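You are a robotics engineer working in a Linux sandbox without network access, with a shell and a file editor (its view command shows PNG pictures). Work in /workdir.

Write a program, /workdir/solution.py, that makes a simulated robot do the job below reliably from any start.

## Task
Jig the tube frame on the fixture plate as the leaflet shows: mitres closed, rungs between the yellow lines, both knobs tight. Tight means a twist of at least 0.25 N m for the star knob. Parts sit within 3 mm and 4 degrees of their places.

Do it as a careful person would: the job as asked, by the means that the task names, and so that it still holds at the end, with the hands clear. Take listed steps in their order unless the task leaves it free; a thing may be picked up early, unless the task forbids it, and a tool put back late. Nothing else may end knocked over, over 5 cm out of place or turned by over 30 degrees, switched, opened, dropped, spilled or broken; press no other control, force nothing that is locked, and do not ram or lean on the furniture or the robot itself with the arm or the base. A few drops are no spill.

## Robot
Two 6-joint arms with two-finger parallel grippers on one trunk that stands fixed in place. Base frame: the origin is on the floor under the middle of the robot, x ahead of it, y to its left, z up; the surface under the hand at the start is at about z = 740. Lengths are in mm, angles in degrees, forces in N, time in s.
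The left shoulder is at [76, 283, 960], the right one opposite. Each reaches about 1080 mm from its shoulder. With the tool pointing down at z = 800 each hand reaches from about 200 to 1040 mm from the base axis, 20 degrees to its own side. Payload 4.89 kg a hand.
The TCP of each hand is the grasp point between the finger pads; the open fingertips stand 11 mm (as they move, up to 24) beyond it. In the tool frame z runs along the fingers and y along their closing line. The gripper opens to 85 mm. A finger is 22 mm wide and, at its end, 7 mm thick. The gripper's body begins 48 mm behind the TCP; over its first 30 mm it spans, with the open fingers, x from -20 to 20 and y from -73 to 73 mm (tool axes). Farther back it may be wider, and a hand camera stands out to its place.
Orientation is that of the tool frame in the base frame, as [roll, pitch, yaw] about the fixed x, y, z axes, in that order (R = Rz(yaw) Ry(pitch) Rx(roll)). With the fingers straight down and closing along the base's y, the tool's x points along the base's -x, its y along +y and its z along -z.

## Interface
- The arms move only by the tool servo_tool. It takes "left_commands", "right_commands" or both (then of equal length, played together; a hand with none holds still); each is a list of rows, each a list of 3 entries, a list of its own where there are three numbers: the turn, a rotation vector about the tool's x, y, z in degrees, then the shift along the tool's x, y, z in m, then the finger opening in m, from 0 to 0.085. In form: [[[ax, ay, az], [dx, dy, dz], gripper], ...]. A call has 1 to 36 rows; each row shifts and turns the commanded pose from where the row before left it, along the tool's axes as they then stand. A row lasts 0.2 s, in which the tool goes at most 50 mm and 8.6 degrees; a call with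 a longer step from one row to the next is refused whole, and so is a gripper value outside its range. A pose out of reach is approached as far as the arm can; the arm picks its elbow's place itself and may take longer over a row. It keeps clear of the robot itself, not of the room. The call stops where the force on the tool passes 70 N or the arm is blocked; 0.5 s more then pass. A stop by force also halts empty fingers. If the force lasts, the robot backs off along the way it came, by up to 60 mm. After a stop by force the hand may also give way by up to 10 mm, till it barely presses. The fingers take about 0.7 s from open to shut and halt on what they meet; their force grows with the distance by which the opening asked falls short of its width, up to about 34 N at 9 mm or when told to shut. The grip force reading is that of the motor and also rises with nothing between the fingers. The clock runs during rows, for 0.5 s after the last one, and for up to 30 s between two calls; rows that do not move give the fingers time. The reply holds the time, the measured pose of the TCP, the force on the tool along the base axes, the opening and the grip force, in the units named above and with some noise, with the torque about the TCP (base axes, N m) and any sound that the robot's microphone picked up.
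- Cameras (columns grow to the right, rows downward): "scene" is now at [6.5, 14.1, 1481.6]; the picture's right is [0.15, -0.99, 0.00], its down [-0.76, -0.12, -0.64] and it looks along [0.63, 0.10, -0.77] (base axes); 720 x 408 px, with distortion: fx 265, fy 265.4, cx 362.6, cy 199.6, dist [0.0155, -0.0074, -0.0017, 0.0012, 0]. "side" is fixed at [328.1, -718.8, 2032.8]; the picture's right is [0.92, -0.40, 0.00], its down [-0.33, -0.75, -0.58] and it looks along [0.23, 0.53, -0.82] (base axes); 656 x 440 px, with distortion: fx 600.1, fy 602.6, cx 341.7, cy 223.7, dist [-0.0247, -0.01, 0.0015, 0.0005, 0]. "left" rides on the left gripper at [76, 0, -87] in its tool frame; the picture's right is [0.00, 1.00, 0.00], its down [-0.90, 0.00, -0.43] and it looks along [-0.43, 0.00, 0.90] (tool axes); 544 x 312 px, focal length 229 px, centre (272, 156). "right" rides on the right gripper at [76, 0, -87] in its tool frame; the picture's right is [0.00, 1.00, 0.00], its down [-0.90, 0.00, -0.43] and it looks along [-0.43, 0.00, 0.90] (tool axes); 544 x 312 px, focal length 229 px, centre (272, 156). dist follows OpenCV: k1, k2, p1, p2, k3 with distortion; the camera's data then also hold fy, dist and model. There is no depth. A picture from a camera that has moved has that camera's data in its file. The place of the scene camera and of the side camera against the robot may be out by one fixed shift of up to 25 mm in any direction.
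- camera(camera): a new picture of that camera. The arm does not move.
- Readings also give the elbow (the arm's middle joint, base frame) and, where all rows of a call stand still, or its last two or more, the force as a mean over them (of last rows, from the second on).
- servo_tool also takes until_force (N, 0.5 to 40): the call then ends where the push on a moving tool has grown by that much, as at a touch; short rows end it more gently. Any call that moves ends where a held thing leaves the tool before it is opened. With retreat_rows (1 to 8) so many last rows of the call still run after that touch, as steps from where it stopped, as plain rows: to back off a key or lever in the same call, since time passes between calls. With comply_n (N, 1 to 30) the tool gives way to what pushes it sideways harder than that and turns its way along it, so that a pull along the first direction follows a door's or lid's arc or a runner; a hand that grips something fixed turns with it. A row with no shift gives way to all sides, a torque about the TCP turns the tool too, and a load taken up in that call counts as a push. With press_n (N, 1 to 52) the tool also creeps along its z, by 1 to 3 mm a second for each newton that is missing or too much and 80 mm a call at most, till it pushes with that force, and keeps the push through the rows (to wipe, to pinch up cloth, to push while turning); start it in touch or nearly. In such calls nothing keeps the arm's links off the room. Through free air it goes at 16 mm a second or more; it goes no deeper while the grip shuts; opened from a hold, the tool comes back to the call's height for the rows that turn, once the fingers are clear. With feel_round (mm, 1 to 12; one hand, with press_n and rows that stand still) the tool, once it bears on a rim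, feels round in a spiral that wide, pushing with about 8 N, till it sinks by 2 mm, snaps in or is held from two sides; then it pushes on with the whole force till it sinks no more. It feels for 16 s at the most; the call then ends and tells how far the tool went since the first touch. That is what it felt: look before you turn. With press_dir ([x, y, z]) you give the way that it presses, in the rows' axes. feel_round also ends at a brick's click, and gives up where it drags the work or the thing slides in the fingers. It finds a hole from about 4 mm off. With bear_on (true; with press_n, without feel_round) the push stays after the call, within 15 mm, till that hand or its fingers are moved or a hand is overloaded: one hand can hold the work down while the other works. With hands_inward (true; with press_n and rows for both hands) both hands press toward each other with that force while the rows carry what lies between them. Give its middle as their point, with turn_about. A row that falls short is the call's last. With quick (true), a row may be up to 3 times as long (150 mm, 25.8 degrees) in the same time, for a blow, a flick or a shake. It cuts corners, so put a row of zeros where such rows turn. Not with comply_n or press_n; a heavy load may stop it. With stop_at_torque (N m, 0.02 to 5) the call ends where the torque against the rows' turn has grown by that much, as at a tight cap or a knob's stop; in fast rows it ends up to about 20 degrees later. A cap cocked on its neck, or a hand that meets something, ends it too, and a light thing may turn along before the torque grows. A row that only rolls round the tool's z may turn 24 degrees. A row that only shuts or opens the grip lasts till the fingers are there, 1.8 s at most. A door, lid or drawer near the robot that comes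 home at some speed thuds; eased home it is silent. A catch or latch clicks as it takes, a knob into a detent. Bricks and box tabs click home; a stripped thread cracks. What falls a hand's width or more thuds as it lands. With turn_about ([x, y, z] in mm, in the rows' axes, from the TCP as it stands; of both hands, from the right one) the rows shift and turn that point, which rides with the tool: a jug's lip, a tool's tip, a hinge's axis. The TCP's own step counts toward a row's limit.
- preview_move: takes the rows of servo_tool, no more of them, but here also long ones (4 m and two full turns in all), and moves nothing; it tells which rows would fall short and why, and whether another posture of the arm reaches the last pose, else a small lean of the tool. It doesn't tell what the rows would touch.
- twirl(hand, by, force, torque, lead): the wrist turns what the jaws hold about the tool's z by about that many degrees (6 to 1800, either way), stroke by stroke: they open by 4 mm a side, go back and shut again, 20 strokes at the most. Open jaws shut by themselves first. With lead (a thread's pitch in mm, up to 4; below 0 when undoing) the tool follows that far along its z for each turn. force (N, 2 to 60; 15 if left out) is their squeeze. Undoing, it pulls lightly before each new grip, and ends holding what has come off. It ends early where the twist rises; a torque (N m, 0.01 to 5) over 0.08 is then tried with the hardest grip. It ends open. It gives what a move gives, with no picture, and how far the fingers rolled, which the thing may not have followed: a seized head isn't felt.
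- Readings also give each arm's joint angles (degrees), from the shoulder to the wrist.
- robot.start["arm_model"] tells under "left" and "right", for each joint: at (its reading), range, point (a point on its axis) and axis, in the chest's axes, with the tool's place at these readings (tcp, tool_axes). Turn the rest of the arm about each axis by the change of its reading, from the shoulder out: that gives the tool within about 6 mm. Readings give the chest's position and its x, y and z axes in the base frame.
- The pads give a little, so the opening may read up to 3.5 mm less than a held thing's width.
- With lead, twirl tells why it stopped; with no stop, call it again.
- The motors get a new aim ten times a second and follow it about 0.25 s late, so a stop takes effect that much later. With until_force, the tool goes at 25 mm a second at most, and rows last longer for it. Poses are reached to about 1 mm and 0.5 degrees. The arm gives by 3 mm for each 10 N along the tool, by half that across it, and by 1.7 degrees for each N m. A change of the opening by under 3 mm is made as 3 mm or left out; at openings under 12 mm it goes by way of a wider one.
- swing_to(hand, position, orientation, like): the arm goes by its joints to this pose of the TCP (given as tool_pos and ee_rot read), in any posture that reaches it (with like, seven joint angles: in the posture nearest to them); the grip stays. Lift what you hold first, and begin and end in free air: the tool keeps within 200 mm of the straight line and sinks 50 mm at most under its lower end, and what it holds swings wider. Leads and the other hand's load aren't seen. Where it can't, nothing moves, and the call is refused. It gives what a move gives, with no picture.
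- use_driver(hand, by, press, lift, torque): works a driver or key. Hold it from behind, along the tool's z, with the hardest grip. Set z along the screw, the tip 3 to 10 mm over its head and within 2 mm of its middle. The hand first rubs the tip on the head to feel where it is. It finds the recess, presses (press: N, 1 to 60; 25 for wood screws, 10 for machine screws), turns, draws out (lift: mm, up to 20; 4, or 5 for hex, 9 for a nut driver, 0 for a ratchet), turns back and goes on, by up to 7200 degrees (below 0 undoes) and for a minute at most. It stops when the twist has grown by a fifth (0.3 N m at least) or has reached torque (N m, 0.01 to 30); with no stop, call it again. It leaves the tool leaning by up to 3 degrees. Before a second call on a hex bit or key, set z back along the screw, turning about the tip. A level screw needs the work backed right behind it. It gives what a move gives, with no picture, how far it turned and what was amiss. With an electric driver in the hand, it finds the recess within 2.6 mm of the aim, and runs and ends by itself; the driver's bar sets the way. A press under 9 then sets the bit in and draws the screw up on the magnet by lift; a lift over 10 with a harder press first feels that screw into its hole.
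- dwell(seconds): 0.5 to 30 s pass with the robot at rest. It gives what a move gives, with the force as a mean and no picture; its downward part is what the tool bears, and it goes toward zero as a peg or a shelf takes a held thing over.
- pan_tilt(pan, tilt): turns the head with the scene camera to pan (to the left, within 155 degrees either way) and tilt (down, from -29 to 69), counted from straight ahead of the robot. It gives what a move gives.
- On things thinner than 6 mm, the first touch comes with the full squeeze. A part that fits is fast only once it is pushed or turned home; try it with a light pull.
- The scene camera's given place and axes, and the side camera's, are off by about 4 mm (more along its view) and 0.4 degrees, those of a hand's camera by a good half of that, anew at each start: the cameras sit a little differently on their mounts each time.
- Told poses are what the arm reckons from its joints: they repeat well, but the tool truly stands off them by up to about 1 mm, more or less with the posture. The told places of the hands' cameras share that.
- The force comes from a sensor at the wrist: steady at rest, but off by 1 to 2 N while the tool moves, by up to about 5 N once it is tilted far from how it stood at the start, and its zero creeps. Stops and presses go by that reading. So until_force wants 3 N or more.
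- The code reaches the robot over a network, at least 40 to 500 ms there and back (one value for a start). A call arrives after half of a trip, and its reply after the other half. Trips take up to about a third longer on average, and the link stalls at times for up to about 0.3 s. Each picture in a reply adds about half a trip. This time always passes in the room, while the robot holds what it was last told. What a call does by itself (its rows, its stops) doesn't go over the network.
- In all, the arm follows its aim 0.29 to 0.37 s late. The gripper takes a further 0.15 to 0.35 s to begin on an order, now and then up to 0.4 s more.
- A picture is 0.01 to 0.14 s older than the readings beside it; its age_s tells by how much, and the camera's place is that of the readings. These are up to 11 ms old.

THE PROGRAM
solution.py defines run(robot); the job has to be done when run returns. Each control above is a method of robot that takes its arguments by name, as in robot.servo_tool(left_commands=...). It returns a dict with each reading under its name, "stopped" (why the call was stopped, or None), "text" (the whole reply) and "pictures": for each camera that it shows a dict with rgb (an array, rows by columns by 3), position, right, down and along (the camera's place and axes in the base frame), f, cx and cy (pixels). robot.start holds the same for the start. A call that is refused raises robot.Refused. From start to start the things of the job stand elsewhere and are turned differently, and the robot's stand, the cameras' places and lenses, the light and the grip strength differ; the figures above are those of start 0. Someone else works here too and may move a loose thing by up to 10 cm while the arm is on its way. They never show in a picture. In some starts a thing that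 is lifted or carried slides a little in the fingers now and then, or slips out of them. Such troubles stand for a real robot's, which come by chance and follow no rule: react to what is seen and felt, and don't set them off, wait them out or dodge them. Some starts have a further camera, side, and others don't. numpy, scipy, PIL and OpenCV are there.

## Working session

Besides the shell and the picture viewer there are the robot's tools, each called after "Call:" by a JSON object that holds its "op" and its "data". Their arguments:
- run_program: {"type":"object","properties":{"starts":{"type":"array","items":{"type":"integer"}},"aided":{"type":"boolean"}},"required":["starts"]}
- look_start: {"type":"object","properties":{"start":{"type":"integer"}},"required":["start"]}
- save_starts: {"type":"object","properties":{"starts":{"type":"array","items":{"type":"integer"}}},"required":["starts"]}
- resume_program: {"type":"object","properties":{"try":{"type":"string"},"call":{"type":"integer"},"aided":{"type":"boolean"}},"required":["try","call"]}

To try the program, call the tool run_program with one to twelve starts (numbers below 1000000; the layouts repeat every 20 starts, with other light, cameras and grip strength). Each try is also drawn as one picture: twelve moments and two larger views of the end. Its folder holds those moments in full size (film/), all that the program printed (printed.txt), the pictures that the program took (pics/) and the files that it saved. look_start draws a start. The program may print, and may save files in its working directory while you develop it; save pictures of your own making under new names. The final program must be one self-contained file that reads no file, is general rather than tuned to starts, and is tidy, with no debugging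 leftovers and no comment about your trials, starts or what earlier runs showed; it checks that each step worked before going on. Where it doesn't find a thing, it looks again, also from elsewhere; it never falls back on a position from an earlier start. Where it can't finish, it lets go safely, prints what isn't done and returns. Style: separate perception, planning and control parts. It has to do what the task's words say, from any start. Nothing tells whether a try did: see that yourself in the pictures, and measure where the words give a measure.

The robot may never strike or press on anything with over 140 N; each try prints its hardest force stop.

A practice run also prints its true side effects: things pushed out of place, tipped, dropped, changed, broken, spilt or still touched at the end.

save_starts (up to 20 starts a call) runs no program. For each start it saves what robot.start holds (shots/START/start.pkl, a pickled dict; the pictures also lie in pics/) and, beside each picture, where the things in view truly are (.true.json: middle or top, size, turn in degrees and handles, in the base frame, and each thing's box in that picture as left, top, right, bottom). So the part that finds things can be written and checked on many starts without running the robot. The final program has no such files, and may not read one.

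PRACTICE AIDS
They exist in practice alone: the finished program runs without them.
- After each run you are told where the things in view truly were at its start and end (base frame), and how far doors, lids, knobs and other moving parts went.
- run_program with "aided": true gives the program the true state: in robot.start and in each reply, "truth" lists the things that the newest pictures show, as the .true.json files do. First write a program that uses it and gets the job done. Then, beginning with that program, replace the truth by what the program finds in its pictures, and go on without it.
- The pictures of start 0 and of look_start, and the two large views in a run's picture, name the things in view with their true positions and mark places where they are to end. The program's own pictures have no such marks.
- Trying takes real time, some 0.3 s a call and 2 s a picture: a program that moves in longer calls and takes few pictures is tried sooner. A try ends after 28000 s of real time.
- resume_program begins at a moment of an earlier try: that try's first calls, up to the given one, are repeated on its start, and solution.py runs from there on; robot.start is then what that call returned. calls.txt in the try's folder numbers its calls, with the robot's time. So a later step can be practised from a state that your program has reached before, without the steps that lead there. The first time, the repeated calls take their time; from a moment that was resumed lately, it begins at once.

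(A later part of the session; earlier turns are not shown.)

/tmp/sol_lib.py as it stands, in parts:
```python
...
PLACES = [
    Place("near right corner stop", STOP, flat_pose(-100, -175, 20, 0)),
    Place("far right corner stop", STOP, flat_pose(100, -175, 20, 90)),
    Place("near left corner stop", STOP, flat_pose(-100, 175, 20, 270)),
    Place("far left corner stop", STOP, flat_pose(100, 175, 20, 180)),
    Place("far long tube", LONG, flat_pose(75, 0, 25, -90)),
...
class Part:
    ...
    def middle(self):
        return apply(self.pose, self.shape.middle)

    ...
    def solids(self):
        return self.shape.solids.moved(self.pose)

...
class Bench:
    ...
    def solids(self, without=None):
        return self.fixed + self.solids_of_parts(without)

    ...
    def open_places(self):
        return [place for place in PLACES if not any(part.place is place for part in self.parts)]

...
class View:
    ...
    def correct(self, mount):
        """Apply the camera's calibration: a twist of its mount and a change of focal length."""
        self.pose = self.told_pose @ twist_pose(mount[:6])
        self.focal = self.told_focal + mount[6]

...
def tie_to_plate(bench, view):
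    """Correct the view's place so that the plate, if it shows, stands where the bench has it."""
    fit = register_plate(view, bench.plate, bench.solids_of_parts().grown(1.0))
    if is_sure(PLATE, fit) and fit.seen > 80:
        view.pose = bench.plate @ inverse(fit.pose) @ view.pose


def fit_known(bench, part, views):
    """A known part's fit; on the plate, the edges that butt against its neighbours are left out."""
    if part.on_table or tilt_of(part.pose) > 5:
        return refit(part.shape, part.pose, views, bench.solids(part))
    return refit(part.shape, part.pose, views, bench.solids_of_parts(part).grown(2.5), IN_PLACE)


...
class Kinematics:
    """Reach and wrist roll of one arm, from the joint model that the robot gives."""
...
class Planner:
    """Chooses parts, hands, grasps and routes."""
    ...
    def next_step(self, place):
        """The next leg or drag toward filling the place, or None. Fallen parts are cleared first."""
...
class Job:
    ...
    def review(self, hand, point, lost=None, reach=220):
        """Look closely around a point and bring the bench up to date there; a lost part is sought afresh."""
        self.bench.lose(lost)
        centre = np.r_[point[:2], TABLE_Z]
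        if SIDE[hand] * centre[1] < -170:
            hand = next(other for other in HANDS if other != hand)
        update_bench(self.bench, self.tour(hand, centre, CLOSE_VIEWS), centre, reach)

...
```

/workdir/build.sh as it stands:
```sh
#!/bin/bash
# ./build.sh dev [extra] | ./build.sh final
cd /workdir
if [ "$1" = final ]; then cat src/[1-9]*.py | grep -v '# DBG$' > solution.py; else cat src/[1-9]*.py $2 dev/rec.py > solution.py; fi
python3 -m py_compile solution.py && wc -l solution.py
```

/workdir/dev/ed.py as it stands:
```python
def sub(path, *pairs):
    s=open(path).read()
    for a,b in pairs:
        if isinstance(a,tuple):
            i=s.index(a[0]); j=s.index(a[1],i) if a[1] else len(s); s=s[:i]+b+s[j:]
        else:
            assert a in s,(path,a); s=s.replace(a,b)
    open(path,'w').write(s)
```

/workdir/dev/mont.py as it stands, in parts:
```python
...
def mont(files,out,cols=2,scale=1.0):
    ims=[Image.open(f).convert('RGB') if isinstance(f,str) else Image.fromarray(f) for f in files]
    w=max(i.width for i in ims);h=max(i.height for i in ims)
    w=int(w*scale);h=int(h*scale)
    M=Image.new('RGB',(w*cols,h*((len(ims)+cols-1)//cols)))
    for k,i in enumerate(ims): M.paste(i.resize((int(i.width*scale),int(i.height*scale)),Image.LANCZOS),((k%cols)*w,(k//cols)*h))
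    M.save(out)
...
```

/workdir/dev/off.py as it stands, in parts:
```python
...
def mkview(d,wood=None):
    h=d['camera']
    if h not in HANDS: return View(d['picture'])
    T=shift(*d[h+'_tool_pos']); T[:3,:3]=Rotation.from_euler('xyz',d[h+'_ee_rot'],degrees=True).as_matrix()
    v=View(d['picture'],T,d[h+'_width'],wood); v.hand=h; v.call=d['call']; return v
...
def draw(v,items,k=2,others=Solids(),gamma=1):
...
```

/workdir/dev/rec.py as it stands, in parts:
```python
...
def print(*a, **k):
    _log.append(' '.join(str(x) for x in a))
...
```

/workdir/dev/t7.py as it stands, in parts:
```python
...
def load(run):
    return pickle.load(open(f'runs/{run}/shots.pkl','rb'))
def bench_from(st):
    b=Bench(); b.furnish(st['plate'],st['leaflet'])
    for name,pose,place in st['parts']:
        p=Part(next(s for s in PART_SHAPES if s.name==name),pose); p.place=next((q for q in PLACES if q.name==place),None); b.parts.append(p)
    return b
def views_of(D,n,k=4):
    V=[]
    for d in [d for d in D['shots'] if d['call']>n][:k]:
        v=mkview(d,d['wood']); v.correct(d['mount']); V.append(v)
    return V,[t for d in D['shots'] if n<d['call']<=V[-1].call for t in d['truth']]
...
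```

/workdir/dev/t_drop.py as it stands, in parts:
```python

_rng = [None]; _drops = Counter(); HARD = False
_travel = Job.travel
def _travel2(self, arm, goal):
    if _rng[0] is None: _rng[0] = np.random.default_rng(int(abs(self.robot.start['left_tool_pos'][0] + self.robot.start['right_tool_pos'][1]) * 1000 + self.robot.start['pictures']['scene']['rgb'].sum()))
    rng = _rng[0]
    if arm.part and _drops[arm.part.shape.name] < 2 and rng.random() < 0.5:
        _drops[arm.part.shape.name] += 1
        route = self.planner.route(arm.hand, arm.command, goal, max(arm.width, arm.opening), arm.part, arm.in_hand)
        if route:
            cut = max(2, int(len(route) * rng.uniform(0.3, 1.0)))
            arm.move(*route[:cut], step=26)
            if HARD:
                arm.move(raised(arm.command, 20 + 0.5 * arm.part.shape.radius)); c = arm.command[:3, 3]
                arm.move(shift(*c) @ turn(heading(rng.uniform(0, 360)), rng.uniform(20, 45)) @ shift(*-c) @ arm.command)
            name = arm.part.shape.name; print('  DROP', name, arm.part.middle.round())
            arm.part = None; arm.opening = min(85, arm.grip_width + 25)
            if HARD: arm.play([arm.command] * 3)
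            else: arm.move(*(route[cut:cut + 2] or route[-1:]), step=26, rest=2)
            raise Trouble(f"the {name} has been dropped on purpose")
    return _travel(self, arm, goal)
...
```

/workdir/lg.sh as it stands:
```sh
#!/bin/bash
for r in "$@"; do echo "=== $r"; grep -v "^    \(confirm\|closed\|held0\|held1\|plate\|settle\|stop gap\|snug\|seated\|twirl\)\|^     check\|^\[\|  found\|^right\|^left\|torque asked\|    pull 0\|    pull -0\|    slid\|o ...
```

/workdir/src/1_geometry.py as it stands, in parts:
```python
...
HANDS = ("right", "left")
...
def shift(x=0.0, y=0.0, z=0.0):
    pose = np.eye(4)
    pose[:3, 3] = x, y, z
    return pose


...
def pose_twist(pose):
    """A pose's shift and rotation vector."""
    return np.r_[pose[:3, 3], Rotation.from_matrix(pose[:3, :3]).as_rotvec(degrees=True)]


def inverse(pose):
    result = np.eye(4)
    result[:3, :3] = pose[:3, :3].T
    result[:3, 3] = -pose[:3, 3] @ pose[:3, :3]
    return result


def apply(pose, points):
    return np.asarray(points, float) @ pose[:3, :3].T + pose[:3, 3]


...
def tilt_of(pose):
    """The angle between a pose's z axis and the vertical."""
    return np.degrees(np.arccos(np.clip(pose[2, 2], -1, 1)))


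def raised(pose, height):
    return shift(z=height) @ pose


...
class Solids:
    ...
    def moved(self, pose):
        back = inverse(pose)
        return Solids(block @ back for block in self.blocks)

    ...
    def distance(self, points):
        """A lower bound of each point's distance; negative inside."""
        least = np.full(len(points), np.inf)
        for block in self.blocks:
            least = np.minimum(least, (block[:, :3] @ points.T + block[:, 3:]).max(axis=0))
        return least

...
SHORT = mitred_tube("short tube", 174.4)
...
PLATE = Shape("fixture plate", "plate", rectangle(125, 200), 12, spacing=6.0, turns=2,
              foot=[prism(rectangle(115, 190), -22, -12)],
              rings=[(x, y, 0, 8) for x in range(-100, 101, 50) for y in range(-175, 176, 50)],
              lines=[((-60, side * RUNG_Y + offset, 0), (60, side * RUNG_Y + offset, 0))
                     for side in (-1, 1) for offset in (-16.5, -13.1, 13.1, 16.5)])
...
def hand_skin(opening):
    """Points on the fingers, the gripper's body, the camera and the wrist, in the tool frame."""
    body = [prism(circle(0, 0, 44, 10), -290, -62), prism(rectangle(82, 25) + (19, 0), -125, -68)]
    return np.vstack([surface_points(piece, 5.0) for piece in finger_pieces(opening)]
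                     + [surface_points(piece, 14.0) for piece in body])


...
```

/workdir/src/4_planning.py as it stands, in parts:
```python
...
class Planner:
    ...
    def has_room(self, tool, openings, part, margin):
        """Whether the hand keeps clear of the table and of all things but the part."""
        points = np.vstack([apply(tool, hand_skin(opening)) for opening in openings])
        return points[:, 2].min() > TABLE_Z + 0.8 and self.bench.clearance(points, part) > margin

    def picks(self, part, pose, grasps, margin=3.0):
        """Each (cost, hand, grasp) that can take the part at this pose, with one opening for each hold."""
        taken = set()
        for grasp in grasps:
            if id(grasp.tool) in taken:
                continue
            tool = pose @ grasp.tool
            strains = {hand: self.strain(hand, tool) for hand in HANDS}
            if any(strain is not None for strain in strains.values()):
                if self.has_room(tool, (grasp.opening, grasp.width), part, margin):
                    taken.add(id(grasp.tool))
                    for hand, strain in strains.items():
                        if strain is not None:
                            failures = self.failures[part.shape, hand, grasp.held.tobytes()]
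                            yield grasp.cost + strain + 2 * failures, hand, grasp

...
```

```bash
cd /workdir && cat > dev/t21.py <<'EOF'
# final offsets of the seated parts, from the last review.  t21.py runs...
from t7 import *
import io,contextlib
for run in sys.argv[1:]:
    D=load(run); n=max(k for k,s in D['states'].items() if 'review' in s); st=D['states'][n]; b=bench_from(st); V,T=views_of(D,n)
    for v in V: tie_to_plate(b,v)
    out=[]
    for place in PLACES[4:12]:
        p=next(p for p in b.parts if p.place is place); f=fit_known(b,p,V)
        e=apply(inverse(b.plate)@f.pose,p.shape.middle)-apply(place.pose,p.shape.middle)
        out.append('%5.1f,%4.1f'%(e[0],e[1]))
    print(run[4:].ljust(9),' |'.join(out),flush=True)
EOF
echo "          far long | near long | r short | l short | r rung | l rung | r bar | l bar"; python3 dev/t21.py $(cd runs; ls -d 035_* 034_*); grep -h -B3 -A1 "    met \[" runs/035_start10[135]/log.txt | cut -c1-130; grep -h -A14 "    met \[" runs/035_start10[135]/log.txt | grep "found\|true"
```

```text
          far long | near long | r short | l short | r rung | l rung | r bar | l bar
start1      0.7,-0.4 | -0.8,-0.5 |  0.1,-0.9 |  0.0,-1.4 | -0.0, 0.1 | -0.0, 0.5 |  0.1, 0.7 | -0.0,-0.6
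start18     0.8,-0.6 | -0.9, 0.9 | -0.0, 0.8 | -0.0,-1.2 | -0.0, 0.1 |  0.0, 0.2 | -0.5, 0.4 | -0.2,-0.0
start2      0.6,-0.3 | -0.0, 1.4 | -0.0,-0.3 |  0.0,-0.5 |  0.0, 0.6 | -0.0,-0.5 |  0.7, 0.5 | -0.2,-0.6
start3      0.6,-0.2 | -0.7, 1.6 | -0.0, 1.0 |  0.0,-1.2 | -0.0,-0.2 | -0.0,-0.2 | -0.4, 0.7 | -0.5,-0.5
start5      0.6,-0.1 | -0.8,-0.8 |  0.6, 0.8 |  0.0,-1.4 | -0.0, 1.3 | -0.0,-0.5 | -0.1,-0.6 | -0.2,-0.1
start6      0.8,-1.5 | -0.9,-0.6 |  0.0, 0.9 |  1.6,-0.7 |  0.0, 0.2 | -0.0, 1.1 | -0.7, 0.1 | -0.7,-0.5
start100    0.4,-0.8 | -0.9, 0.7 |  0.0, 1.1 |  0.0,-1.0 |  0.0,-0.0 | -0.0,-0.8 | -0.0, 0.2 |  0.1,-0.3
start101    0.8, 0.4 | -1.0, 1.2 |  0.0, 1.1 | -0.0,-1.1 | -0.0, 0.5 | -0.0, 0.1 |  0.3, 0.1 |  0.7,-0.5
start102    0.9,-1.1 | -1.1, 0.7 |  0.0, 0.2 |  0.0,-0.9 |  0.0, 0.2 |  0.0,-0.6 |  1.0, 0.5 |  0.5, 0.2
start103    0.8,-1.8 | -0.9,-0.2 |  0.0, 0.6 |  0.0,-0.9 |  0.0,-0.2 |  0.0, 0.0 |  0.6, 0.5 |  0.8, 0.5
start104    0.8,-1.1 | -0.9, 0.0 |  0.0, 1.6 | -0.0,-0.8 | -0.0, 0.7 |  0.0,-0.3 |  0.7,-0.2 |  0.1,-0.6
start105    0.5, 0.7 | -0.8, 1.8 |  0.0, 1.7 |  0.0,-1.0 |  0.0, 0.2 | -0.0, 0.0 |  0.3,-0.6 |  0.3,-0.3
start106    0.6,-0.7 | -0.8,-0.4 |  0.0, 0.7 | -0.0,-0.9 | -0.0, 0.3 | -0.0,-0.5 | -0.7,-0.1 | -0.4,-0.2
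start107    1.0,-0.6 | -1.0, 1.2 |  0.0, 0.8 | -0.0, 0.3 |  0.0,-0.3 | -0.0,-0.8 | -0.5, 0.6 | -0.8,-0.2
start108    0.8,-0.6 | -1.0, 0.6 |  0.0, 1.5 |  0.0,-1.2 | -0.0, 0.6 | -0.0,-0.2 |  0.0, 0.2 |  0.7,-0.2
start109    0.6,-0.7 | -0.9, 1.2 |  0.0, 1.8 |  0.0,-1.1 | -0.0, 0.4 | -0.0, 0.3 |  0.6,-0.7 | -0.1,-0.4
    seated [-0.53  0.01 -0.07] s0.89 w1.00 n174
[306] left clamp bar: right stage cost 11.2 [934. -81. 746.]
    confirm [0.35 1.38 0.09] s1.00 w1.00 n142
    met [  0.14   0.1  -12.59  -0.19  -0.1    0.09] [-0.1  0.5  2.2] [-0.06 -0.03  0.05]
Looking again, as the fingers met something.
--
     check corner stop [700. 201. 767.] [-0.3  -0.16 -0.   -0.   -0.    0.01] s0.89 w1.00 n236
[253] right clamp bar: left direct cost 5.5 [935. 159. 746.]
    confirm [ 0.64  0.44 -0.15] s1.00 w1.00 n174
    met [-0.03 -0.34 -5.61 -0.2  -0.2  -0.02] [ 0.  -0.8 -0.4] [ 0.08 -0.18  0.01]
Looking again, as the fingers met something.
--
     check clamp bar [935. 159. 746.] [-0.1   0.09 -0.   -0.    0.    0.1 ] s0.98 w1.00 n419
[276] right clamp bar: left direct cost 7.5 [935. 159. 746.]
    confirm [ 0.43  0.57 -0.12] s1.00 w1.00 n174
    met [ 0.11  0.37 -9.06 -0.09 -0.   -0.11] [ 1.  -2.2  0.3] [ 0.25 -0.1   0.  ]
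Looking again, as the fingers met something.
--
    seated [-0.27 -0.01  0.2 ] s1.00 w1.00 n174
[76] near left corner stop: left direct cost 0.2 [ 647. -183.  756.]
    confirm [-0.85 -0.88  0.07] s0.98 w1.00 n174
    met [ -0.5    0.81 -14.43  -0.3   -0.    -0.  ] [0.2 0.1 0.3] [-0.03 -0.06  0.03]
Looking again, as the fingers met something.
  found clamp bar [(array([933., -81.]), 0.97)]
       true red clamp bar [775.0, -50.0, 793.0] 0.0 0
       true red clamp bar [933.0, -80.0, 746.0] -96.0 0
  found clamp bar [(array([935., 159.]), 1.0)]
       true red clamp bar [935.0, 159.0, 746.0] 92.0 0
  found clamp bar [(array([935., 159.]), 1.0)]
       true red clamp bar [935.0, 159.0, 746.0] 92.0 0
  found corner stop [(array([ 678., -236.]), 0.9)]
       true corner stop [750.0, -50.0, 766.0] -90.0 0
       true corner stop [679.0, -236.0, 756.0] -30.0 0
       true corner stop [600.0, -49.0, 766.0] 180.0 0
```

```bash
cd /workdir && cat > dev/t22.py <<'EOF'
# clearance of the hand along the approach.  t22.py run call depth
from t7 import *
run,n,dz=sys.argv[1],int(sys.argv[2]),float(sys.argv[3]); D=load(run)
k=max(k for k in D['states'] if k<=n and 'review' not in D['states'][k]); b=bench_from(D['states'][k])
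P=Planner(b,{h:Kinematics(D['start'],h) for h in HANDS}); s=P.next_step(b.open_places()[0])
d=next(d for d in D['shots'] if d['call']>n); v=mkview(d,d['wood']); v.correct(d['mount'])
tool=raised(v.tool,-45)@shift(z=30); print('planned',s.hand,s.cost,'tilt',180-tilt_of(tool),'open',d[d['camera']+'_width'],'tool',tool[:3,3],'diff',pose_twist(inverse(tool)@s.part.pose@s.grasp.tool))
for z in (dz,0):
    pts=apply(tool@shift(z=z),hand_skin(round(d[d['camera']+'_width'])))
    for name,sol in [('plate',PLATE.solids.moved(b.plate)),('leaflet',b.leaflet)]+[(p.shape.name,p.solids) for p in b.parts]:
        dist=sol.distance(pts)
        if dist.min()<12: print('  ',z,name,'%.1f'%dist.min(),apply(inverse(tool@shift(z=z)),pts[dist.argmin()]))
    print('  ',z,'table %.1f'%(pts[:,2].min()-740))
cv2.imwrite(sys.argv[4],draw(v,[(s.part.shape,s.part.pose)],1.5)[...,::-1])
EOF
python3 dev/t22.py 035_start101 306 -12.6 /tmp/m1.png; python3 dev/t22.py 035_start103 253 -5.6 /tmp/m2.png; python3 dev/t22.py 035_start103 276 -9 /tmp/m3.png; python3 -c "
import cv2,numpy as np
cv2.imwrite('/workdir/pics/a.png',np.hstack([cv2.resize(cv2.imread(f'/tmp/m{i}.png'),None,fx=.75,fy=.75) for i in (1,2,3)]))"; grep -n -A12 "^\[276\]" runs/035_start103/log.txt | head -3;  grep "^\[" runs/035_start103/log.txt | sed -n 11,22p
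```

```text
planned right 11.19588429562443 tilt 9.510160030136547 open 44.5 tool [934.46 -48.7  768.71] diff [ 0.13 -0.59 -0.47  0.    0.1  -0.  ]
   -12.6 plate 2.6 [11.   31.17 13.97]
   -12.6 corner stop 4.4 [ 14.    43.   -12.03]
   -12.6 clamp bar 11.0 [ 14.    58.   -37.35]
   -12.6 clamp bar 7.8 [ 11.   -22.    21.97]
   -12.6 table 15.4
   0 plate 2.6 [ 7.86 32.    6.26]
   0 corner stop 4.7 [ 14.    38.76 -21.26]
   0 clamp bar 9.4 [  7.54  59.92 -44.01]
   0 clamp bar 7.4 [ 11.   -22.    12.47]
   0 long tube 10.2 [  7.54  57.62 -36.02]
   0 table 2.9
planned left 5.5407044545846365 tilt 7.805731440622253 open 44.5 tool [935.1  143.83 766.08] diff [ 0.28 -0.89 -1.25  0.31  0.2  -0.03]
   -5.6 plate 2.2 [-11.    32.     6.72]
   -5.6 corner stop 4.1 [-14.    44.47 -15.55]
   -5.6 clamp bar 8.0 [ 11.   -22.    21.97]
   -5.6 table 8.2
   0 plate 2.2 [-11.    32.     6.72]
   0 corner stop 4.4 [-14.    45.94 -19.08]
   0 clamp bar 8.0 [ 11.   -22.    21.97]
   0 table 2.7
planned left 5.533780821074211 tilt 8.000620909049474 open 44.5 tool [935.11 144.43 766.49] diff [ 0.81 -0.8  -0.71  0.1   0.   -0.01]
   -9.0 plate 2.2 [-11.    32.     9.97]
   -9.0 corner stop 3.4 [-14.    43.   -12.03]
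   -9.0 clamp bar 8.2 [ 11.   -22.    21.97]
   -9.0 table 12.1
   0 plate 2.3 [-11.    32.     6.72]
   0 corner stop 3.7 [-14.    45.94 -19.08]
   0 clamp bar 8.2 [ 11.   -22.    21.97]
   0 table 3.1
182:[276] right clamp bar: left direct cost 7.5 [935. 159. 746.]
183-    confirm [ 0.43  0.57 -0.12] s1.00 w1.00 n174
184-    met [ 0.11  0.37 -9.06 -0.09 -0.   -0.11] [ 1.  -2.2  0.3] [ 0.25 -0.1   0.  ]
[195] left short tube: left direct cost 1.1 [649. 503. 752.]
[212] right rung: left direct cost 0.1 [887. 532. 753.]
[229] left rung: left direct cost 0.6 [927. 411. 752.]
[253] right clamp bar: left direct cost 5.5 [935. 159. 746.]
[276] right clamp bar: left direct cost 7.5 [935. 159. 746.]
[299] right clamp bar: left direct cost 9.5 [935. 159. 746.]
[314] left clamp bar: left stage cost 8.9 [940. -67. 746.]
[324] left clamp bar: left direct cost 0.0 [560. -90. 746.]
[341] right star knob: right direct cost 0.0 [ 872. -203.  753.]
[363] left star knob: right stage cost 1.9 [ 973. -339.  753.]
[382] left star knob: left direct cost 0.0 [ 560. -180.  753.]
[406] left star knob: left direct cost 0.0 [ 560. -180.  753.]
```

View /workdir/pics/a.png

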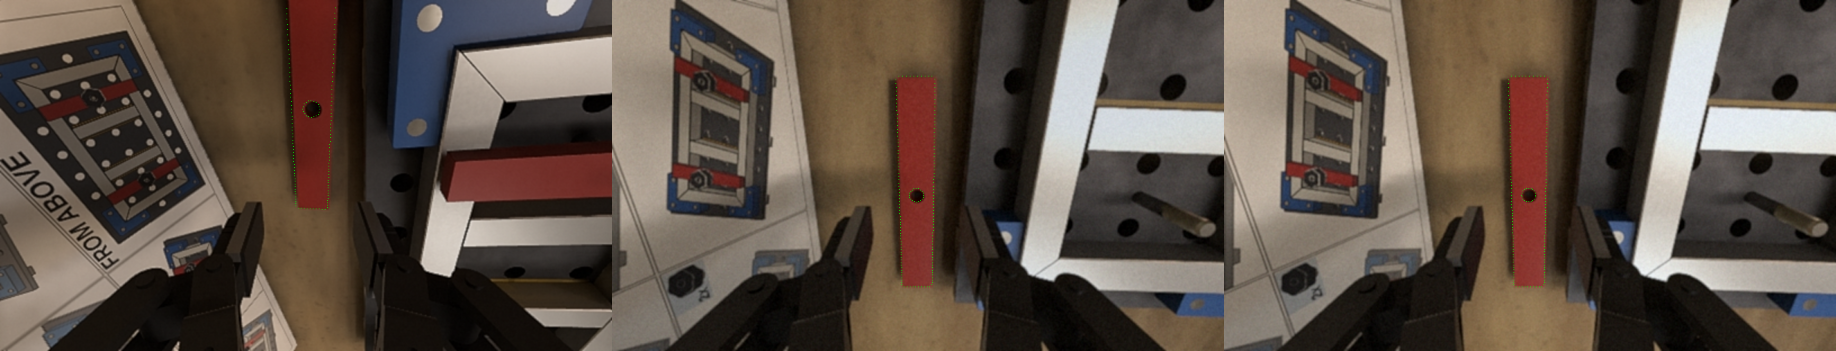

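```bash
cd /workdir && cat > /tmp/e1.py <<'EOF'
import sys; sys.path.insert(0,'/workdir/dev')
from ed import sub
sub('src/4_planning.py',
('''        """Each (cost, hand, grasp) that can take the part at this pose, with one opening for each hold."""
''','''        """Each (cost, hand, grasp) that can take the part at this pose; a wide opening is used where room is ample."""
'''),
('''                if self.has_room(tool, (grasp.opening, grasp.width), part, margin):
''','''                ample = margin + max(grasp.opening - grasp.width - 10, 0) / 2.5
                if self.has_room(tool, (grasp.opening, grasp.width), part, ample):
'''))
EOF
python3 /tmp/e1.py; python3 dev/t22.py 035_start101 306 0 /tmp/m1.png | head -1; python3 dev/t22.py 035_start103 253 0 /tmp/m2.png | head -1; grep -B8 -A12 "    feel" runs/035_start106/log.txt | grep -v "settle by" | cut -c1-150 | head -48; grep -c "^\[" runs/035_*/log.txt
```

```text
planned right 11.276341355061108 tilt 9.510160030136547 open 44.5 tool [934.46 -48.7  768.71] diff [  0.13  -0.59  -0.47   0.16  -0.   180.  ]
planned left 6.5407044545846365 tilt 7.805731440622253 open 44.5 tool [935.1  143.83 766.08] diff [ 0.28 -0.89 -1.25  0.31  0.2  -0.03]
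    closed w24.0 [ 0.3 -0.3  0.6] [-0.06  0.04  0.  ] [-0.74 -0.22  0.01 -0.3  -0.   -0.46]
    held0 [-0.06 -0.77  0.36 -0.26  0.94 -0.09] s0.83 w1.00 n149
    held1 [ 1.9  -0.65  0.54 -0.09 -0.19 -0.2 ] s0.92 w1.00 n148 w24.0 [ 0.2  0.6 -1.5] [-0.05  0.04  0.01]
    plate [ 1.22 -0.17 -0.42 -0.04 -0.01  0.09] s0.80 w1.00 n257
    settle [-0.07  0.28  0.07] [ 0.16 -0.2  -0.04]
    stop gap 9.2 [ 0.47 -0.5   9.31 -0.16  0.2   0.04] [ 0.2  0.3 -1.4] [ 0.    0.05 -0.01]
   [102] servo_tool stopped: stopped in row 2 (right hand): it sank and bears again, or is held from two sides; the commanded pose is now the measured
    feel []
    stop gap -0.2 [ 0.67 -0.79 -0.09 -0.16  0.2   0.24] [-1.  -0.5  0.7] [ 0.07 -0.09  0.  ]
    seated [ 0.35 -0.4   0.03] s1.00 w1.00 n174
[107] far right corner stop: right direct cost 0.2 [ 595. -296.  756.]
    confirm [-0.66 -1.55 -0.04] s0.99 w1.00 n174
    closed w24.0 [-0.4  0.2  0.7] [-0.05 -0.08 -0.01] [ 0.01 -0.2  -0.13 -0.   -0.1   0.05]
    held0 [-0.22 -0.4   0.51  0.06 -0.23 -0.04] s0.96 w1.00 n149
    held1 [-0.3  -0.57  0.25  0.01 -0.07 -0.03] s0.92 w1.00 n148 w24.0 [-0.3  0.3 -1.5] [-0.02 -0.09  0.01]
    plate [ 0.9  -0.84  0.26  0.02  0.01  0.09] s0.78 w1.00 n211
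    settle [ 0.27 -0.47  0.19] [-0.04  0.02  0.01]
    stop gap 8.8 [ 0.27  0.08  8.79 -0.02 -0.04 -0.01] [-0.1  0.4 -1.9] [-0.01 -0.06 -0.01]
    feel []
    stop gap -0.2 [ 0.95  0.32 -0.16 -0.32  0.06 -1.41] [ 4.3  0.8 -1.4] [-0.04 -0.05  0.34]
    seated [-0.27 -0.41 -0.44] s0.99 w1.00 n174
[125] near left corner stop: right direct cost 0.1 [ 525. -450.  756.]
    short [-5.04  7.58  1.16 -0.2  -0.2  -1.26]
    confirm [-0.25 -0.38  0.37] s1.00 w1.00 n174
    closed w24.0 [0.  0.5 0.5] [-0.08 -0.04  0.01] [ 0.1   0.02 -0.4   0.2   0.2  -0.08]
    held0 [-0.37  0.06  0.89 -0.21 -0.35  0.11] s0.96 w1.00 n149
    held1 [ 0.25 -1.26  0.31 -0.21 -0.37  0.18] s0.95 w1.00 n156 w24.0 [-0.1  0.4 -1.6] [-0.01 -0.04  0.  ]
    plate [ 0.76 -1.25  0.37 -0.05 -0.    0.11] s0.84 w0.88 n325
    settle [-0.05 -0.11 -0.04] [0.24 0.17 0.15]
    stop gap -0.1 [-0.22 -0.13 -0.13  0.17 -0.24 -0.25] [-0.7  0.2 -1.2] [ 0.   -0.09  0.01]
runs/035_start100/log.txt:15
runs/035_start101/log.txt:21
runs/035_start102/log.txt:14
runs/035_start103/log.txt:22
runs/035_start104/log.txt:14
runs/035_start105/log.txt:18
runs/035_start106/log.txt:15
runs/035_start107/log.txt:14
runs/035_start108/log.txt:16
runs/035_start109/log.txt:16
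```

```bash
cd /workdir && rm -rf runs/00* runs/01* && sed 's/HARD = False/HARD = True/; s/< 2 and rng.random() < 0.5/< 1 and rng.random() < 0.5/' dev/t_drop.py > dev/t_hard.py && ./build.sh dev dev/t_hard.py
```

```text
2023 solution.py
```

Call:
{"op": "run_program", "data": {"starts": [110,111,112,113,114,115], "aided": true}}

```text
start 110: the program ran to its end; ended at 1309 s after 493 calls; force stops 0; side effects: none; picture: runs/036_start110/film.png
truly, at the start (base frame, mm): corner stop middle [662.0, -158.0, 756.0], turned -102.0 degrees; corner stop middle [553.0, -175.0, 756.0], turned -100.0 degrees; corner stop middle [761.0, -174.0, 756.0], turned 90.0 degrees; corner stop middle [704.0, -320.0, 756.0], turned 85.0 degrees; long mitred tube middle [786.0, 361.0, 752.0], turned 0.0 degrees; short mitred tube middle [663.0, 453.0, 752.0], turned -177.0 degrees; square-cut rung middle [888.0, 470.0, 752.0], turned -5.0 degrees; red clamp bar middle [896.0, 199.0, 746.0], turned -90.0 degrees; long mitred tube middle [765.0, 407.0, 752.0], turned 0.0 degrees; short mitred tube middle [613.0, 553.0, 752.0], turned 19.0 degrees; square-cut rung middle [895.0, 565.0, 752.0], turned 21.0 degrees; red clamp bar middle [891.0, 7.0, 746.0], turned -88.0 degrees; star knob middle [881.0, -187.0, 753.0], turned -59.0 degrees; star knob middle [964.0, -288.0, 753.0], turned -69.0 degrees
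truly, at the end (base frame, mm): corner stop middle [800.0, 250.0, 766.0], turned 0.0 degrees; corner stop middle [800.0, -50.0, 766.0], turned -90.0 degrees; corner stop middle [650.0, 250.0, 766.0], turned 90.0 degrees; corner stop middle [650.0, -50.0, 766.0], turned -180.0 degrees; long mitred tube middle [801.0, 101.0, 774.0], turned 90.0 degrees; short mitred tube middle [725.0, -49.0, 774.0], turned 1.0 degrees; square-cut rung middle [725.0, 50.0, 774.0], turned 0.0 degrees; red clamp bar middle [725.0, 1.0, 793.0], turned 0.0 degrees; long mitred tube middle [649.0, 99.0, 774.0], turned -90.0 degrees; short mitred tube middle [724.0, 248.0, 774.0], turned 0.0 degrees; square-cut rung middle [725.0, 150.0, 774.0], turned 0.0 degrees; red clamp bar middle [726.0, 200.0, 793.0], turned 180.0 degrees; star knob middle [725.0, 0.0, 812.0], turned -90.0 degrees; star knob middle [725.0, 200.0, 812.0], turned -112.0 degrees

start 111: the program ran to its end; ended at 1624 s after 624 calls; force stops 0; side effects: none; picture: runs/036_start111/film.png
truly, at the start (base frame, mm): corner stop middle [419.0, -115.0, 756.0], turned -155.0 degrees; corner stop middle [912.0, -230.0, 756.0], turned -35.0 degrees; corner stop middle [925.0, -373.0, 756.0], turned -151.0 degrees; corner stop middle [584.0, -301.0, 756.0], turned 45.0 degrees; long mitred tube middle [698.0, 301.0, 752.0], turned 1.0 degrees; short mitred tube middle [581.0, 421.0, 752.0], turned -3.0 degrees; square-cut rung middle [807.0, 418.0, 752.0], turned 9.0 degrees; red clamp bar middle [867.0, 126.0, 746.0], turned -89.0 degrees; long mitred tube middle [779.0, 357.0, 752.0], turned -2.0 degrees; short mitred tube middle [541.0, 500.0, 752.0], turned 4.0 degrees; square-cut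 rung middle [882.0, 488.0, 752.0], turned 4.0 degrees; red clamp bar middle [838.0, -76.0, 746.0], turned -89.0 degrees; star knob middle [749.0, -276.0, 753.0], turned -2.0 degrees; star knob middle [824.0, -307.0, 753.0], turned -91.0 degrees
truly, at the end (base frame, mm): corner stop middle [750.0, -100.0, 766.0], turned -90.0 degrees; corner stop middle [750.0, 200.0, 766.0], turned 0.0 degrees; corner stop middle [600.0, 200.0, 766.0], turned 90.0 degrees; corner stop middle [600.0, -100.0, 766.0], turned -180.0 degrees; long mitred tube middle [751.0, 50.0, 774.0], turned 90.0 degrees; short mitred tube middle [676.0, -99.0, 774.0], turned 180.0 degrees; square-cut rung middle [675.0, -1.0, 774.0], turned 0.0 degrees; red clamp bar middle [675.0, -50.0, 793.0], turned 0.0 degrees; long mitred tube middle [599.0, 50.0, 774.0], turned 90.0 degrees; short mitred tube middle [675.0, 199.0, 774.0], turned -180.0 degrees; square-cut rung middle [675.0, 99.0, 774.0], turned -180.0 degrees; red clamp bar middle [676.0, 150.0, 793.0], turned 180.0 degrees; star knob middle [675.0, 150.0, 812.0], turned 137.0 degrees; star knob middle [675.0, -50.0, 812.0], turned -102.0 degrees

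start 112: the program ran to its end; ended at 2998 s after 1252 calls; force stops 0; side effects: none; picture: runs/036_start112/film.png
truly, at the start (base frame, mm): corner stop middle [517.0, -178.0, 756.0], turned 160.0 degrees; corner stop middle [513.0, -431.0, 756.0], turned 175.0 degrees; corner stop middle [634.0, -310.0, 756.0], turned -4.0 degrees; corner stop middle [632.0, -431.0, 756.0], turned 12.0 degrees; long mitred tube middle [750.0, 211.0, 752.0], turned 1.0 degrees; short mitred tube middle [663.0, 316.0, 752.0], turned -9.0 degrees; square-cut rung middle [896.0, 307.0, 752.0], turned 0.0 degrees; red clamp bar middle [917.0, 11.0, 746.0], turned -91.0 degrees; long mitred tube middle [770.0, 262.0, 752.0], turned 0.0 degrees; short mitred tube middle [630.0, 381.0, 752.0], turned -2.0 degrees; square-cut rung middle [896.0, 405.0, 752.0], turned 30.0 degrees; red clamp bar middle [903.0, -195.0, 746.0], turned -99.0 degrees; star knob middle [745.0, -394.0, 753.0], turned 39.0 degrees; star knob middle [1017.0, -410.0, 753.0], turned -19.0 degrees
truly, at the end (base frame, mm): corner stop middle [800.0, -200.0, 766.0], turned -90.0 degrees; corner stop middle [650.0, -200.0, 766.0], turned -180.0 degrees; corner stop middle [800.0, 101.0, 766.0], turned 0.0 degrees; corner stop middle [650.0, 101.0, 766.0], turned 90.0 degrees; long mitred tube middle [801.0, -48.0, 774.0], turned 90.0 degrees; short mitred tube middle [725.0, 100.0, 774.0], turned 180.0 degrees; square-cut rung middle [725.0, 0.0, 774.0], turned 0.0 degrees; red clamp bar middle [725.0, 50.0, 793.0], turned 0.0 degrees; long mitred tube middle [649.0, -49.0, 774.0], turned -90.0 degrees; short mitred tube middle [726.0, -198.0, 774.0], turned 180.0 degrees; square-cut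 rung middle [725.0, -99.0, 774.0], turned 180.0 degrees; red clamp bar middle [726.0, -149.0, 793.0], turned 0.0 degrees; star knob middle [725.0, -150.0, 812.0], turned 15.0 degrees; star knob middle [725.0, 50.0, 812.0], turned -47.0 degrees

start 113: the program ran to its end; ended at 878 s after 331 calls; force stops 0; side effects: none; picture: runs/036_start113/film.png
truly, at the start (base frame, mm): corner stop middle [526.0, -317.0, 756.0], turned 67.0 degrees; corner stop middle [597.0, -468.0, 756.0], turned -108.0 degrees; corner stop middle [669.0, -279.0, 756.0], turned -105.0 degrees; corner stop middle [924.0, -365.0, 756.0], turned 43.0 degrees; long mitred tube middle [732.0, 251.0, 752.0], turned 0.0 degrees; short mitred tube middle [579.0, 362.0, 752.0], turned 1.0 degrees; square-cut rung middle [758.0, 351.0, 752.0], turned -10.0 degrees; red clamp bar middle [873.0, 84.0, 746.0], turned -97.0 degrees; long mitred tube middle [748.0, 297.0, 752.0], turned 0.0 degrees; short mitred tube middle [619.0, 412.0, 752.0], turned 1.0 degrees; square-cut rung middle [919.0, 421.0, 752.0], turned -34.0 degrees; red clamp bar middle [877.0, -163.0, 746.0], turned 96.0 degrees; star knob middle [762.0, -287.0, 753.0], turned -99.0 degrees; star knob middle [748.0, -402.0, 753.0], turned 155.0 degrees
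truly, at the end (base frame, mm): corner stop middle [600.0, -150.0, 766.0], turned 180.0 degrees; corner stop middle [750.0, -150.0, 766.0], turned -90.0 degrees; corner stop middle [600.0, 150.0, 766.0], turned 90.0 degrees; corner stop middle [750.0, 150.0, 766.0], turned 0.0 degrees; long mitred tube middle [751.0, -1.0, 774.0], turned 90.0 degrees; short mitred tube middle [579.0, 362.0, 752.0], turned 1.0 degrees; square-cut rung middle [758.0, 351.0, 752.0], turned -10.0 degrees; red clamp bar middle [873.0, 84.0, 746.0], turned -97.0 degrees; long mitred tube middle [704.0, 502.0, 769.0], turned 56.0 degrees; short mitred tube middle [605.0, 422.0, 752.0], turned 12.0 degrees; square-cut rung middle [920.0, 424.0, 752.0], turned -38.0 degrees; red clamp bar middle [877.0, -163.0, 746.0], turned 96.0 degrees; star knob middle [762.0, -287.0, 753.0], turned -99.0 degrees; star knob middle [748.0, -402.0, 753.0], turned 155.0 degrees

start 114: the program ran to its end; ended at 832 s after 354 calls; force stops 0; side effects: none; picture: runs/036_start114/film.png
truly, at the start (base frame, mm): corner stop middle [858.0, -392.0, 756.0], turned -10.0 degrees; corner stop middle [532.0, -363.0, 756.0], turned -44.0 degrees; corner stop middle [910.0, -248.0, 756.0], turned 160.0 degrees; corner stop middle [679.0, -359.0, 756.0], turned -86.0 degrees; long mitred tube middle [724.0, 361.0, 752.0], turned 1.0 degrees; short mitred tube middle [624.0, 474.0, 752.0], turned 1.0 degrees; square-cut rung middle [823.0, 464.0, 752.0], turned -3.0 degrees; red clamp bar middle [851.0, 242.0, 746.0], turned -106.0 degrees; long mitred tube middle [649.0, 412.0, 752.0], turned -2.0 degrees; short mitred tube middle [583.0, 555.0, 752.0], turned -7.0 degrees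; square-cut rung middle [842.0, 531.0, 752.0], turned 13.0 degrees; red clamp bar middle [842.0, -13.0, 746.0], turned -80.0 degrees; star knob middle [746.0, -203.0, 753.0], turned 10.0 degrees; star knob middle [777.0, -308.0, 753.0], turned -83.0 degrees
truly, at the end (base frame, mm): corner stop middle [600.0, 250.0, 766.0], turned 90.0 degrees; corner stop middle [750.0, 250.0, 766.0], turned 0.0 degrees; corner stop middle [600.0, -50.0, 766.0], turned -180.0 degrees; corner stop middle [750.0, -50.0, 766.0], turned -90.0 degrees; long mitred tube middle [751.0, 99.0, 774.0], turned 90.0 degrees; short mitred tube middle [675.0, -50.0, 774.0], turned -180.0 degrees; square-cut rung middle [888.0, 219.0, 760.0], turned -77.0 degrees; red clamp bar middle [852.0, 241.0, 746.0], turned -105.0 degrees; long mitred tube middle [599.0, 100.0, 774.0], turned -90.0 degrees; short mitred tube middle [674.0, 249.0, 774.0], turned 180.0 degrees; square-cut rung middle [676.0, 50.0, 774.0], turned 0.0 degrees; red clamp bar middle [842.0, -13.0, 746.0], turned -80.0 degrees; star knob middle [746.0, -203.0, 753.0], turned 10.0 degrees; star knob middle [777.0, -308.0, 753.0], turned -83.0 degrees

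start 115: the program ran to its end; ended at 1327 s after 465 calls; force stops 0; side effects: fj long0 was dropped, not set down; fj stop1 was dropped, not set down; fj rung1 was dropped, not set down; picture: runs/036_start115/film.png
truly, at the start (base frame, mm): corner stop middle [724.0, -225.0, 756.0], turned 90.0 degrees; corner stop middle [527.0, -264.0, 756.0], turned -24.0 degrees; corner stop middle [997.0, -226.0, 756.0], turned 87.0 degrees; corner stop middle [744.0, -370.0, 756.0], turned -5.0 degrees; long mitred tube middle [769.0, 284.0, 752.0], turned -2.0 degrees; short mitred tube middle [700.0, 420.0, 752.0], turned -7.0 degrees; square-cut rung middle [890.0, 413.0, 752.0], turned -11.0 degrees; red clamp bar middle [1096.0, 388.0, 746.0], turned -99.0 degrees; long mitred tube middle [788.0, 348.0, 752.0], turned 4.0 degrees; short mitred tube middle [647.0, 504.0, 752.0], turned 17.0 degrees; square-cut rung middle [835.0, 495.0, 752.0], turned 0.0 degrees; red clamp bar middle [947.0, -67.0, 746.0], turned 71.0 degrees; star knob middle [912.0, -224.0, 753.0], turned -103.0 degrees; star knob middle [855.0, -336.0, 753.0], turned -23.0 degrees
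truly, at the end (base frame, mm): corner stop middle [700.0, -100.0, 766.0], turned -180.0 degrees; corner stop middle [700.0, 200.0, 766.0], turned 90.0 degrees; corner stop middle [850.0, 200.0, 766.0], turned 0.0 degrees; corner stop middle [850.0, -100.0, 766.0], turned -90.0 degrees; long mitred tube middle [699.0, 49.0, 774.0], turned -90.0 degrees; short mitred tube middle [775.0, 199.0, 774.0], turned -180.0 degrees; square-cut rung middle [775.0, 100.0, 774.0], turned 0.0 degrees; red clamp bar middle [776.0, 150.0, 793.0], turned 180.0 degrees; long mitred tube middle [851.0, 50.0, 774.0], turned 90.0 degrees; short mitred tube middle [775.0, -99.0, 774.0], turned 0.0 degrees; square-cut rung middle [776.0, -1.0, 774.0], turned 0.0 degrees; red clamp bar middle [774.0, -50.0, 793.0], turned 0.0 degrees; star knob middle [775.0, 150.0, 812.0], turned -106.0 degrees; star knob middle [775.0, -50.0, 812.0], turned -44.0 degrees
```

```bash
cd /workdir && ./lg.sh 036_start113 036_start114 | cut -c1-150 | grep -v "rss\|    short \[\|true" | tail -32; echo; grep "^\[\|Looking\|DROP" runs/036_start112/log.txt | cut -c1-100 | sed -n '12,70p' | awk '{printf "%s | ", $0} NR%2==0{print ""}'
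```

```text
=== 036_start113
  fallen rung [760.4 349.9 751.8] tilt 0.4 s0.86 w0.89 n791
  DROP corner stop [ 621. -192.  866.]
  fallen corner stop [ 596.2 -295.2  755. ] tilt 178.8 s0.92 w1.00 n414
  fallen corner stop [458.1  -1.8 777. ] tilt 89.4 s0.86 w1.00 n245
   [198] servo_tool stopped: stopped in row 2 (right hand): it sank and bears again, or is held from two sides; the commanded pose is now the measured
    feel []
  DROP long tube [761. 240. 959.]
  fallen short tube [580.5 362.7 752.4] tilt 1.3 s0.68 w0.80 n696
  fallen star knob [ 746.6 -401.9  753.7] tilt 2.1 s0.79 w1.00 n345
Stopped, as no long tube can be found and gripped.
Not done: near long tube, right short tube, left short tube, right rung, left rung, right clamp bar, left clamp bar, right star knob, left star knob
=== 036_start114
  DROP corner stop [640. -68. 856.]
  fallen corner stop [673.3 -60.8 777.8] tilt 0.7 s0.95 w1.00 n622
  DROP short tube [665. 211. 913.]
   [183] heard: thud
  fallen short tube [666.2 336.9 767.3] tilt 10.9 s0.99 w1.00 n512
  DROP rung [770. 213. 891.]
Stopped, as no rung can be found and gripped.
Not done: left rung, right clamp bar, left clamp bar, right star knob, left star knob

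[176] right short tube: left stage cost 0.1 [630. 380. 753.] |   DROP short tube [578. 226. 890.] | 
Looking again, as the short tube has been dropped on purpose. | [196] right short tube: right stage cost 11.3 [572. 218. 752.] | 
[216] right short tube: left stage cost 11.0 [521.  -7. 752.] | [235] right short tube: left stage cost 10.9 [526. -83. 752.] | 
[254] right short tube: left stage cost 10.9 [523. -83. 752.] | [273] right short tube: left stage cost 10.9 [523. -83. 752.] | 
[292] right short tube: left stage cost 10.9 [522. -84. 752.] | [311] right short tube: left stage cost 10.9 [524. -82. 752.] | 
[330] right short tube: left stage cost 10.9 [524. -83. 752.] | [349] right short tube: left stage cost 10.9 [523. -82. 752.] | 
[368] right short tube: left stage cost 10.9 [525. -83. 752.] | [387] right short tube: left stage cost 10.9 [524. -83. 752.] | 
[406] right short tube: left stage cost 10.9 [522. -83. 752.] | [425] right short tube: left stage cost 10.9 [522. -83. 752.] | 
[444] right short tube: left stage cost 10.9 [522. -84. 752.] | [463] right short tube: left stage cost 10.9 [522. -84. 752.] | 
[482] right short tube: left stage cost 10.9 [524. -83. 752.] | [501] right short tube: left stage cost 10.9 [524. -82. 752.] | 
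[520] right short tube: left stage cost 10.9 [526. -81. 752.] | [539] right short tube: left stage cost 10.9 [524. -83. 752.] | 
[560] right short tube: right stage cost 11.3 [524. -82. 752.] | [581] right short tube: left stage cost 11.0 [520.  -5. 752.] | 
[600] right short tube: left stage cost 10.9 [524. -84. 752.] | [619] right short tube: left stage cost 10.9 [522. -84. 752.] | 
[638] right short tube: left stage cost 10.9 [520. -85. 752.] | [657] right short tube: left stage cost 10.9 [522. -85. 752.] | 
[676] right short tube: left stage cost 10.9 [523. -83. 752.] | [695] right short tube: left stage cost 10.9 [520. -86. 752.] | 
[714] right short tube: left stage cost 10.9 [521. -84. 752.] | [733] right short tube: left stage cost 10.9 [521. -83. 752.] | 
[752] right short tube: left stage cost 10.9 [521. -85. 752.] | [771] right short tube: left stage cost 10.9 [521. -85. 752.] | 
[790] right short tube: left stage cost 10.9 [521. -85. 752.] | [809] right short tube: left stage cost 10.9 [521. -84. 752.] | 
[828] right short tube: left stage cost 10.9 [522. -84. 752.] | [849] right short tube: right stage cost 11.3 [520. -83. 752.] | 
[868] right short tube: right direct cost 0.0 [498.   6. 752.] | [887] left short tube: left direct cost 2.5 [663. 316. 752.] | 
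[905] right rung: left direct cost 0.2 [896. 404. 752.] |   DROP rung [803.  84. 899.] | 
Looking again, as the rung has been dropped on purpose. | [924] right short tube: left stage cost 0.4 [803.  82. 799.] | 
[935] right short tube: right stage cost 3.0 [ 725. -197.  775.] | [945] right short tube: right direct cost 0.0 [ 510. -180.  752.] | 
[1008] right rung: right direct cost 0.0 [510.   0. 752.] | [1025] left rung: left direct cost 2.1 [896. 306. 752.] | 
[1051] right clamp bar: right direct cost 0.3 [ 903. -196.  746.] |   DROP clamp bar [ 859. -192.  888.] | 
Looking again, as the clamp bar has been dropped on purpose. | [1079] right clamp bar: right direct cost 1.3 [ 940. -253.  746.] | 
[1096] left clamp bar: left stage cost 6.6 [918.  11. 746.] | [1106] left clamp bar: left direct cost 0.0 [510. -90. 746.] | 
[1124] right star knob: right direct cost 0.0 [ 745. -396.  753.] | [1144] left star knob: right stage cost 3.6 [1017. -412.  753.] | 
  DROP star knob [ 593. -227.  857.] | Looking again, as the star knob has been dropped on purpose. | 
[1173] left star knob: right stage cost 15.3 [ 473. -284.  753.] | 
```

```bash
cd /workdir && grep -A18 "^\[254\]" runs/036_start112/log.txt | grep -v check | cut -c1-150; cat > dev/t23.py <<'EOF'
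from t7 import *
D=load('036_start112')
for n in (196,216,235,254,560,581,849):
    b=bench_from(D['states'][n]); P=Planner(b,{h:Kinematics(D['start'],h) for h in HANDS}); s=P.next_step(b.open_places()[0])
    print(n,s.hand,'from',s.part.middle.round(),'y-axis',s.part.pose[:3,1],'to',apply(s.target,SHORT.middle).round(),'y',s.target[:3,1],'z',s.target[:3,2],'tool z',(s.target@s.grasp.held)[:3,2],'tcp',s.grasp.held[:3,3])
ims=[]
for d in D['shots']:
    if 254<d['call']<268: ims.append(cv2.resize(d['picture']['rgb'],None,fx=1,fy=1))
mont(ims[:4],'pics/a.png',2)
EOF
python3 dev/t23.py; grep "true short" runs/036_start112/log.txt | cut -c30- | sed -n 1,6p
```

```text
[254] right short tube: left stage cost 10.9 [523. -83. 752.]
    confirm [-0.33  0.    0.01] s0.94 w1.00 n116
    closed w25.2 [-0.2 -0.3  0. ] [ 0.07 -0.02  0.01] [-0.44  0.28 -0.46 -0.31  0.22 -0.13]
    held0 [ 1.16 -0.11  0.26  0.01 -0.78  0.27] s0.86 w1.00 n90
  found short tube []
  fallen short tube [523.2 -82.9 752.1] tilt 87.4 s0.94 w1.00 n464
       true long mitred tube [650.0, -49.0, 774.0] -90.0 0
       true short mitred tube [523.0, -82.0, 752.0] -61.0 90
[273] right short tube: left stage cost 10.9 [523. -83. 752.]
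    confirm [-0.41  0.01  0.01] s0.92 w1.00 n116
    closed w25.2 [-0.9 -0.4  0.2] [ 0.09 -0.11  0.02] [ 0.66 -0.46  0.82 -0.21 -0.04 -0.01]
    held0 [-0.41 -0.21 -0.57  0.02 -0.41  0.23] s0.75 w1.00 n90
 [663.0, 316.0, 752.0] -9.0 0
 [571.0, 219.0, 752.0] 13.0 90
 [521.0, -7.0, 752.0] 59.0 90
 [525.0, -83.0, 752.0] -60.0 90
 [523.0, -83.0, 752.0] -61.0 90
 [523.0, -82.0, 752.0] -61.0 90Traceback (most recent call last):
  File "/workdir/dev/t23.py", line 4, in <module>
    b=bench_from(D['states'][n]); P=Planner(b,{h:Kinematics(D['start'],h) for h in HANDS}); s=P.next_step(b.open_places()[0])
                 ~~~~~~~~~~~^^^
KeyError: 196
```

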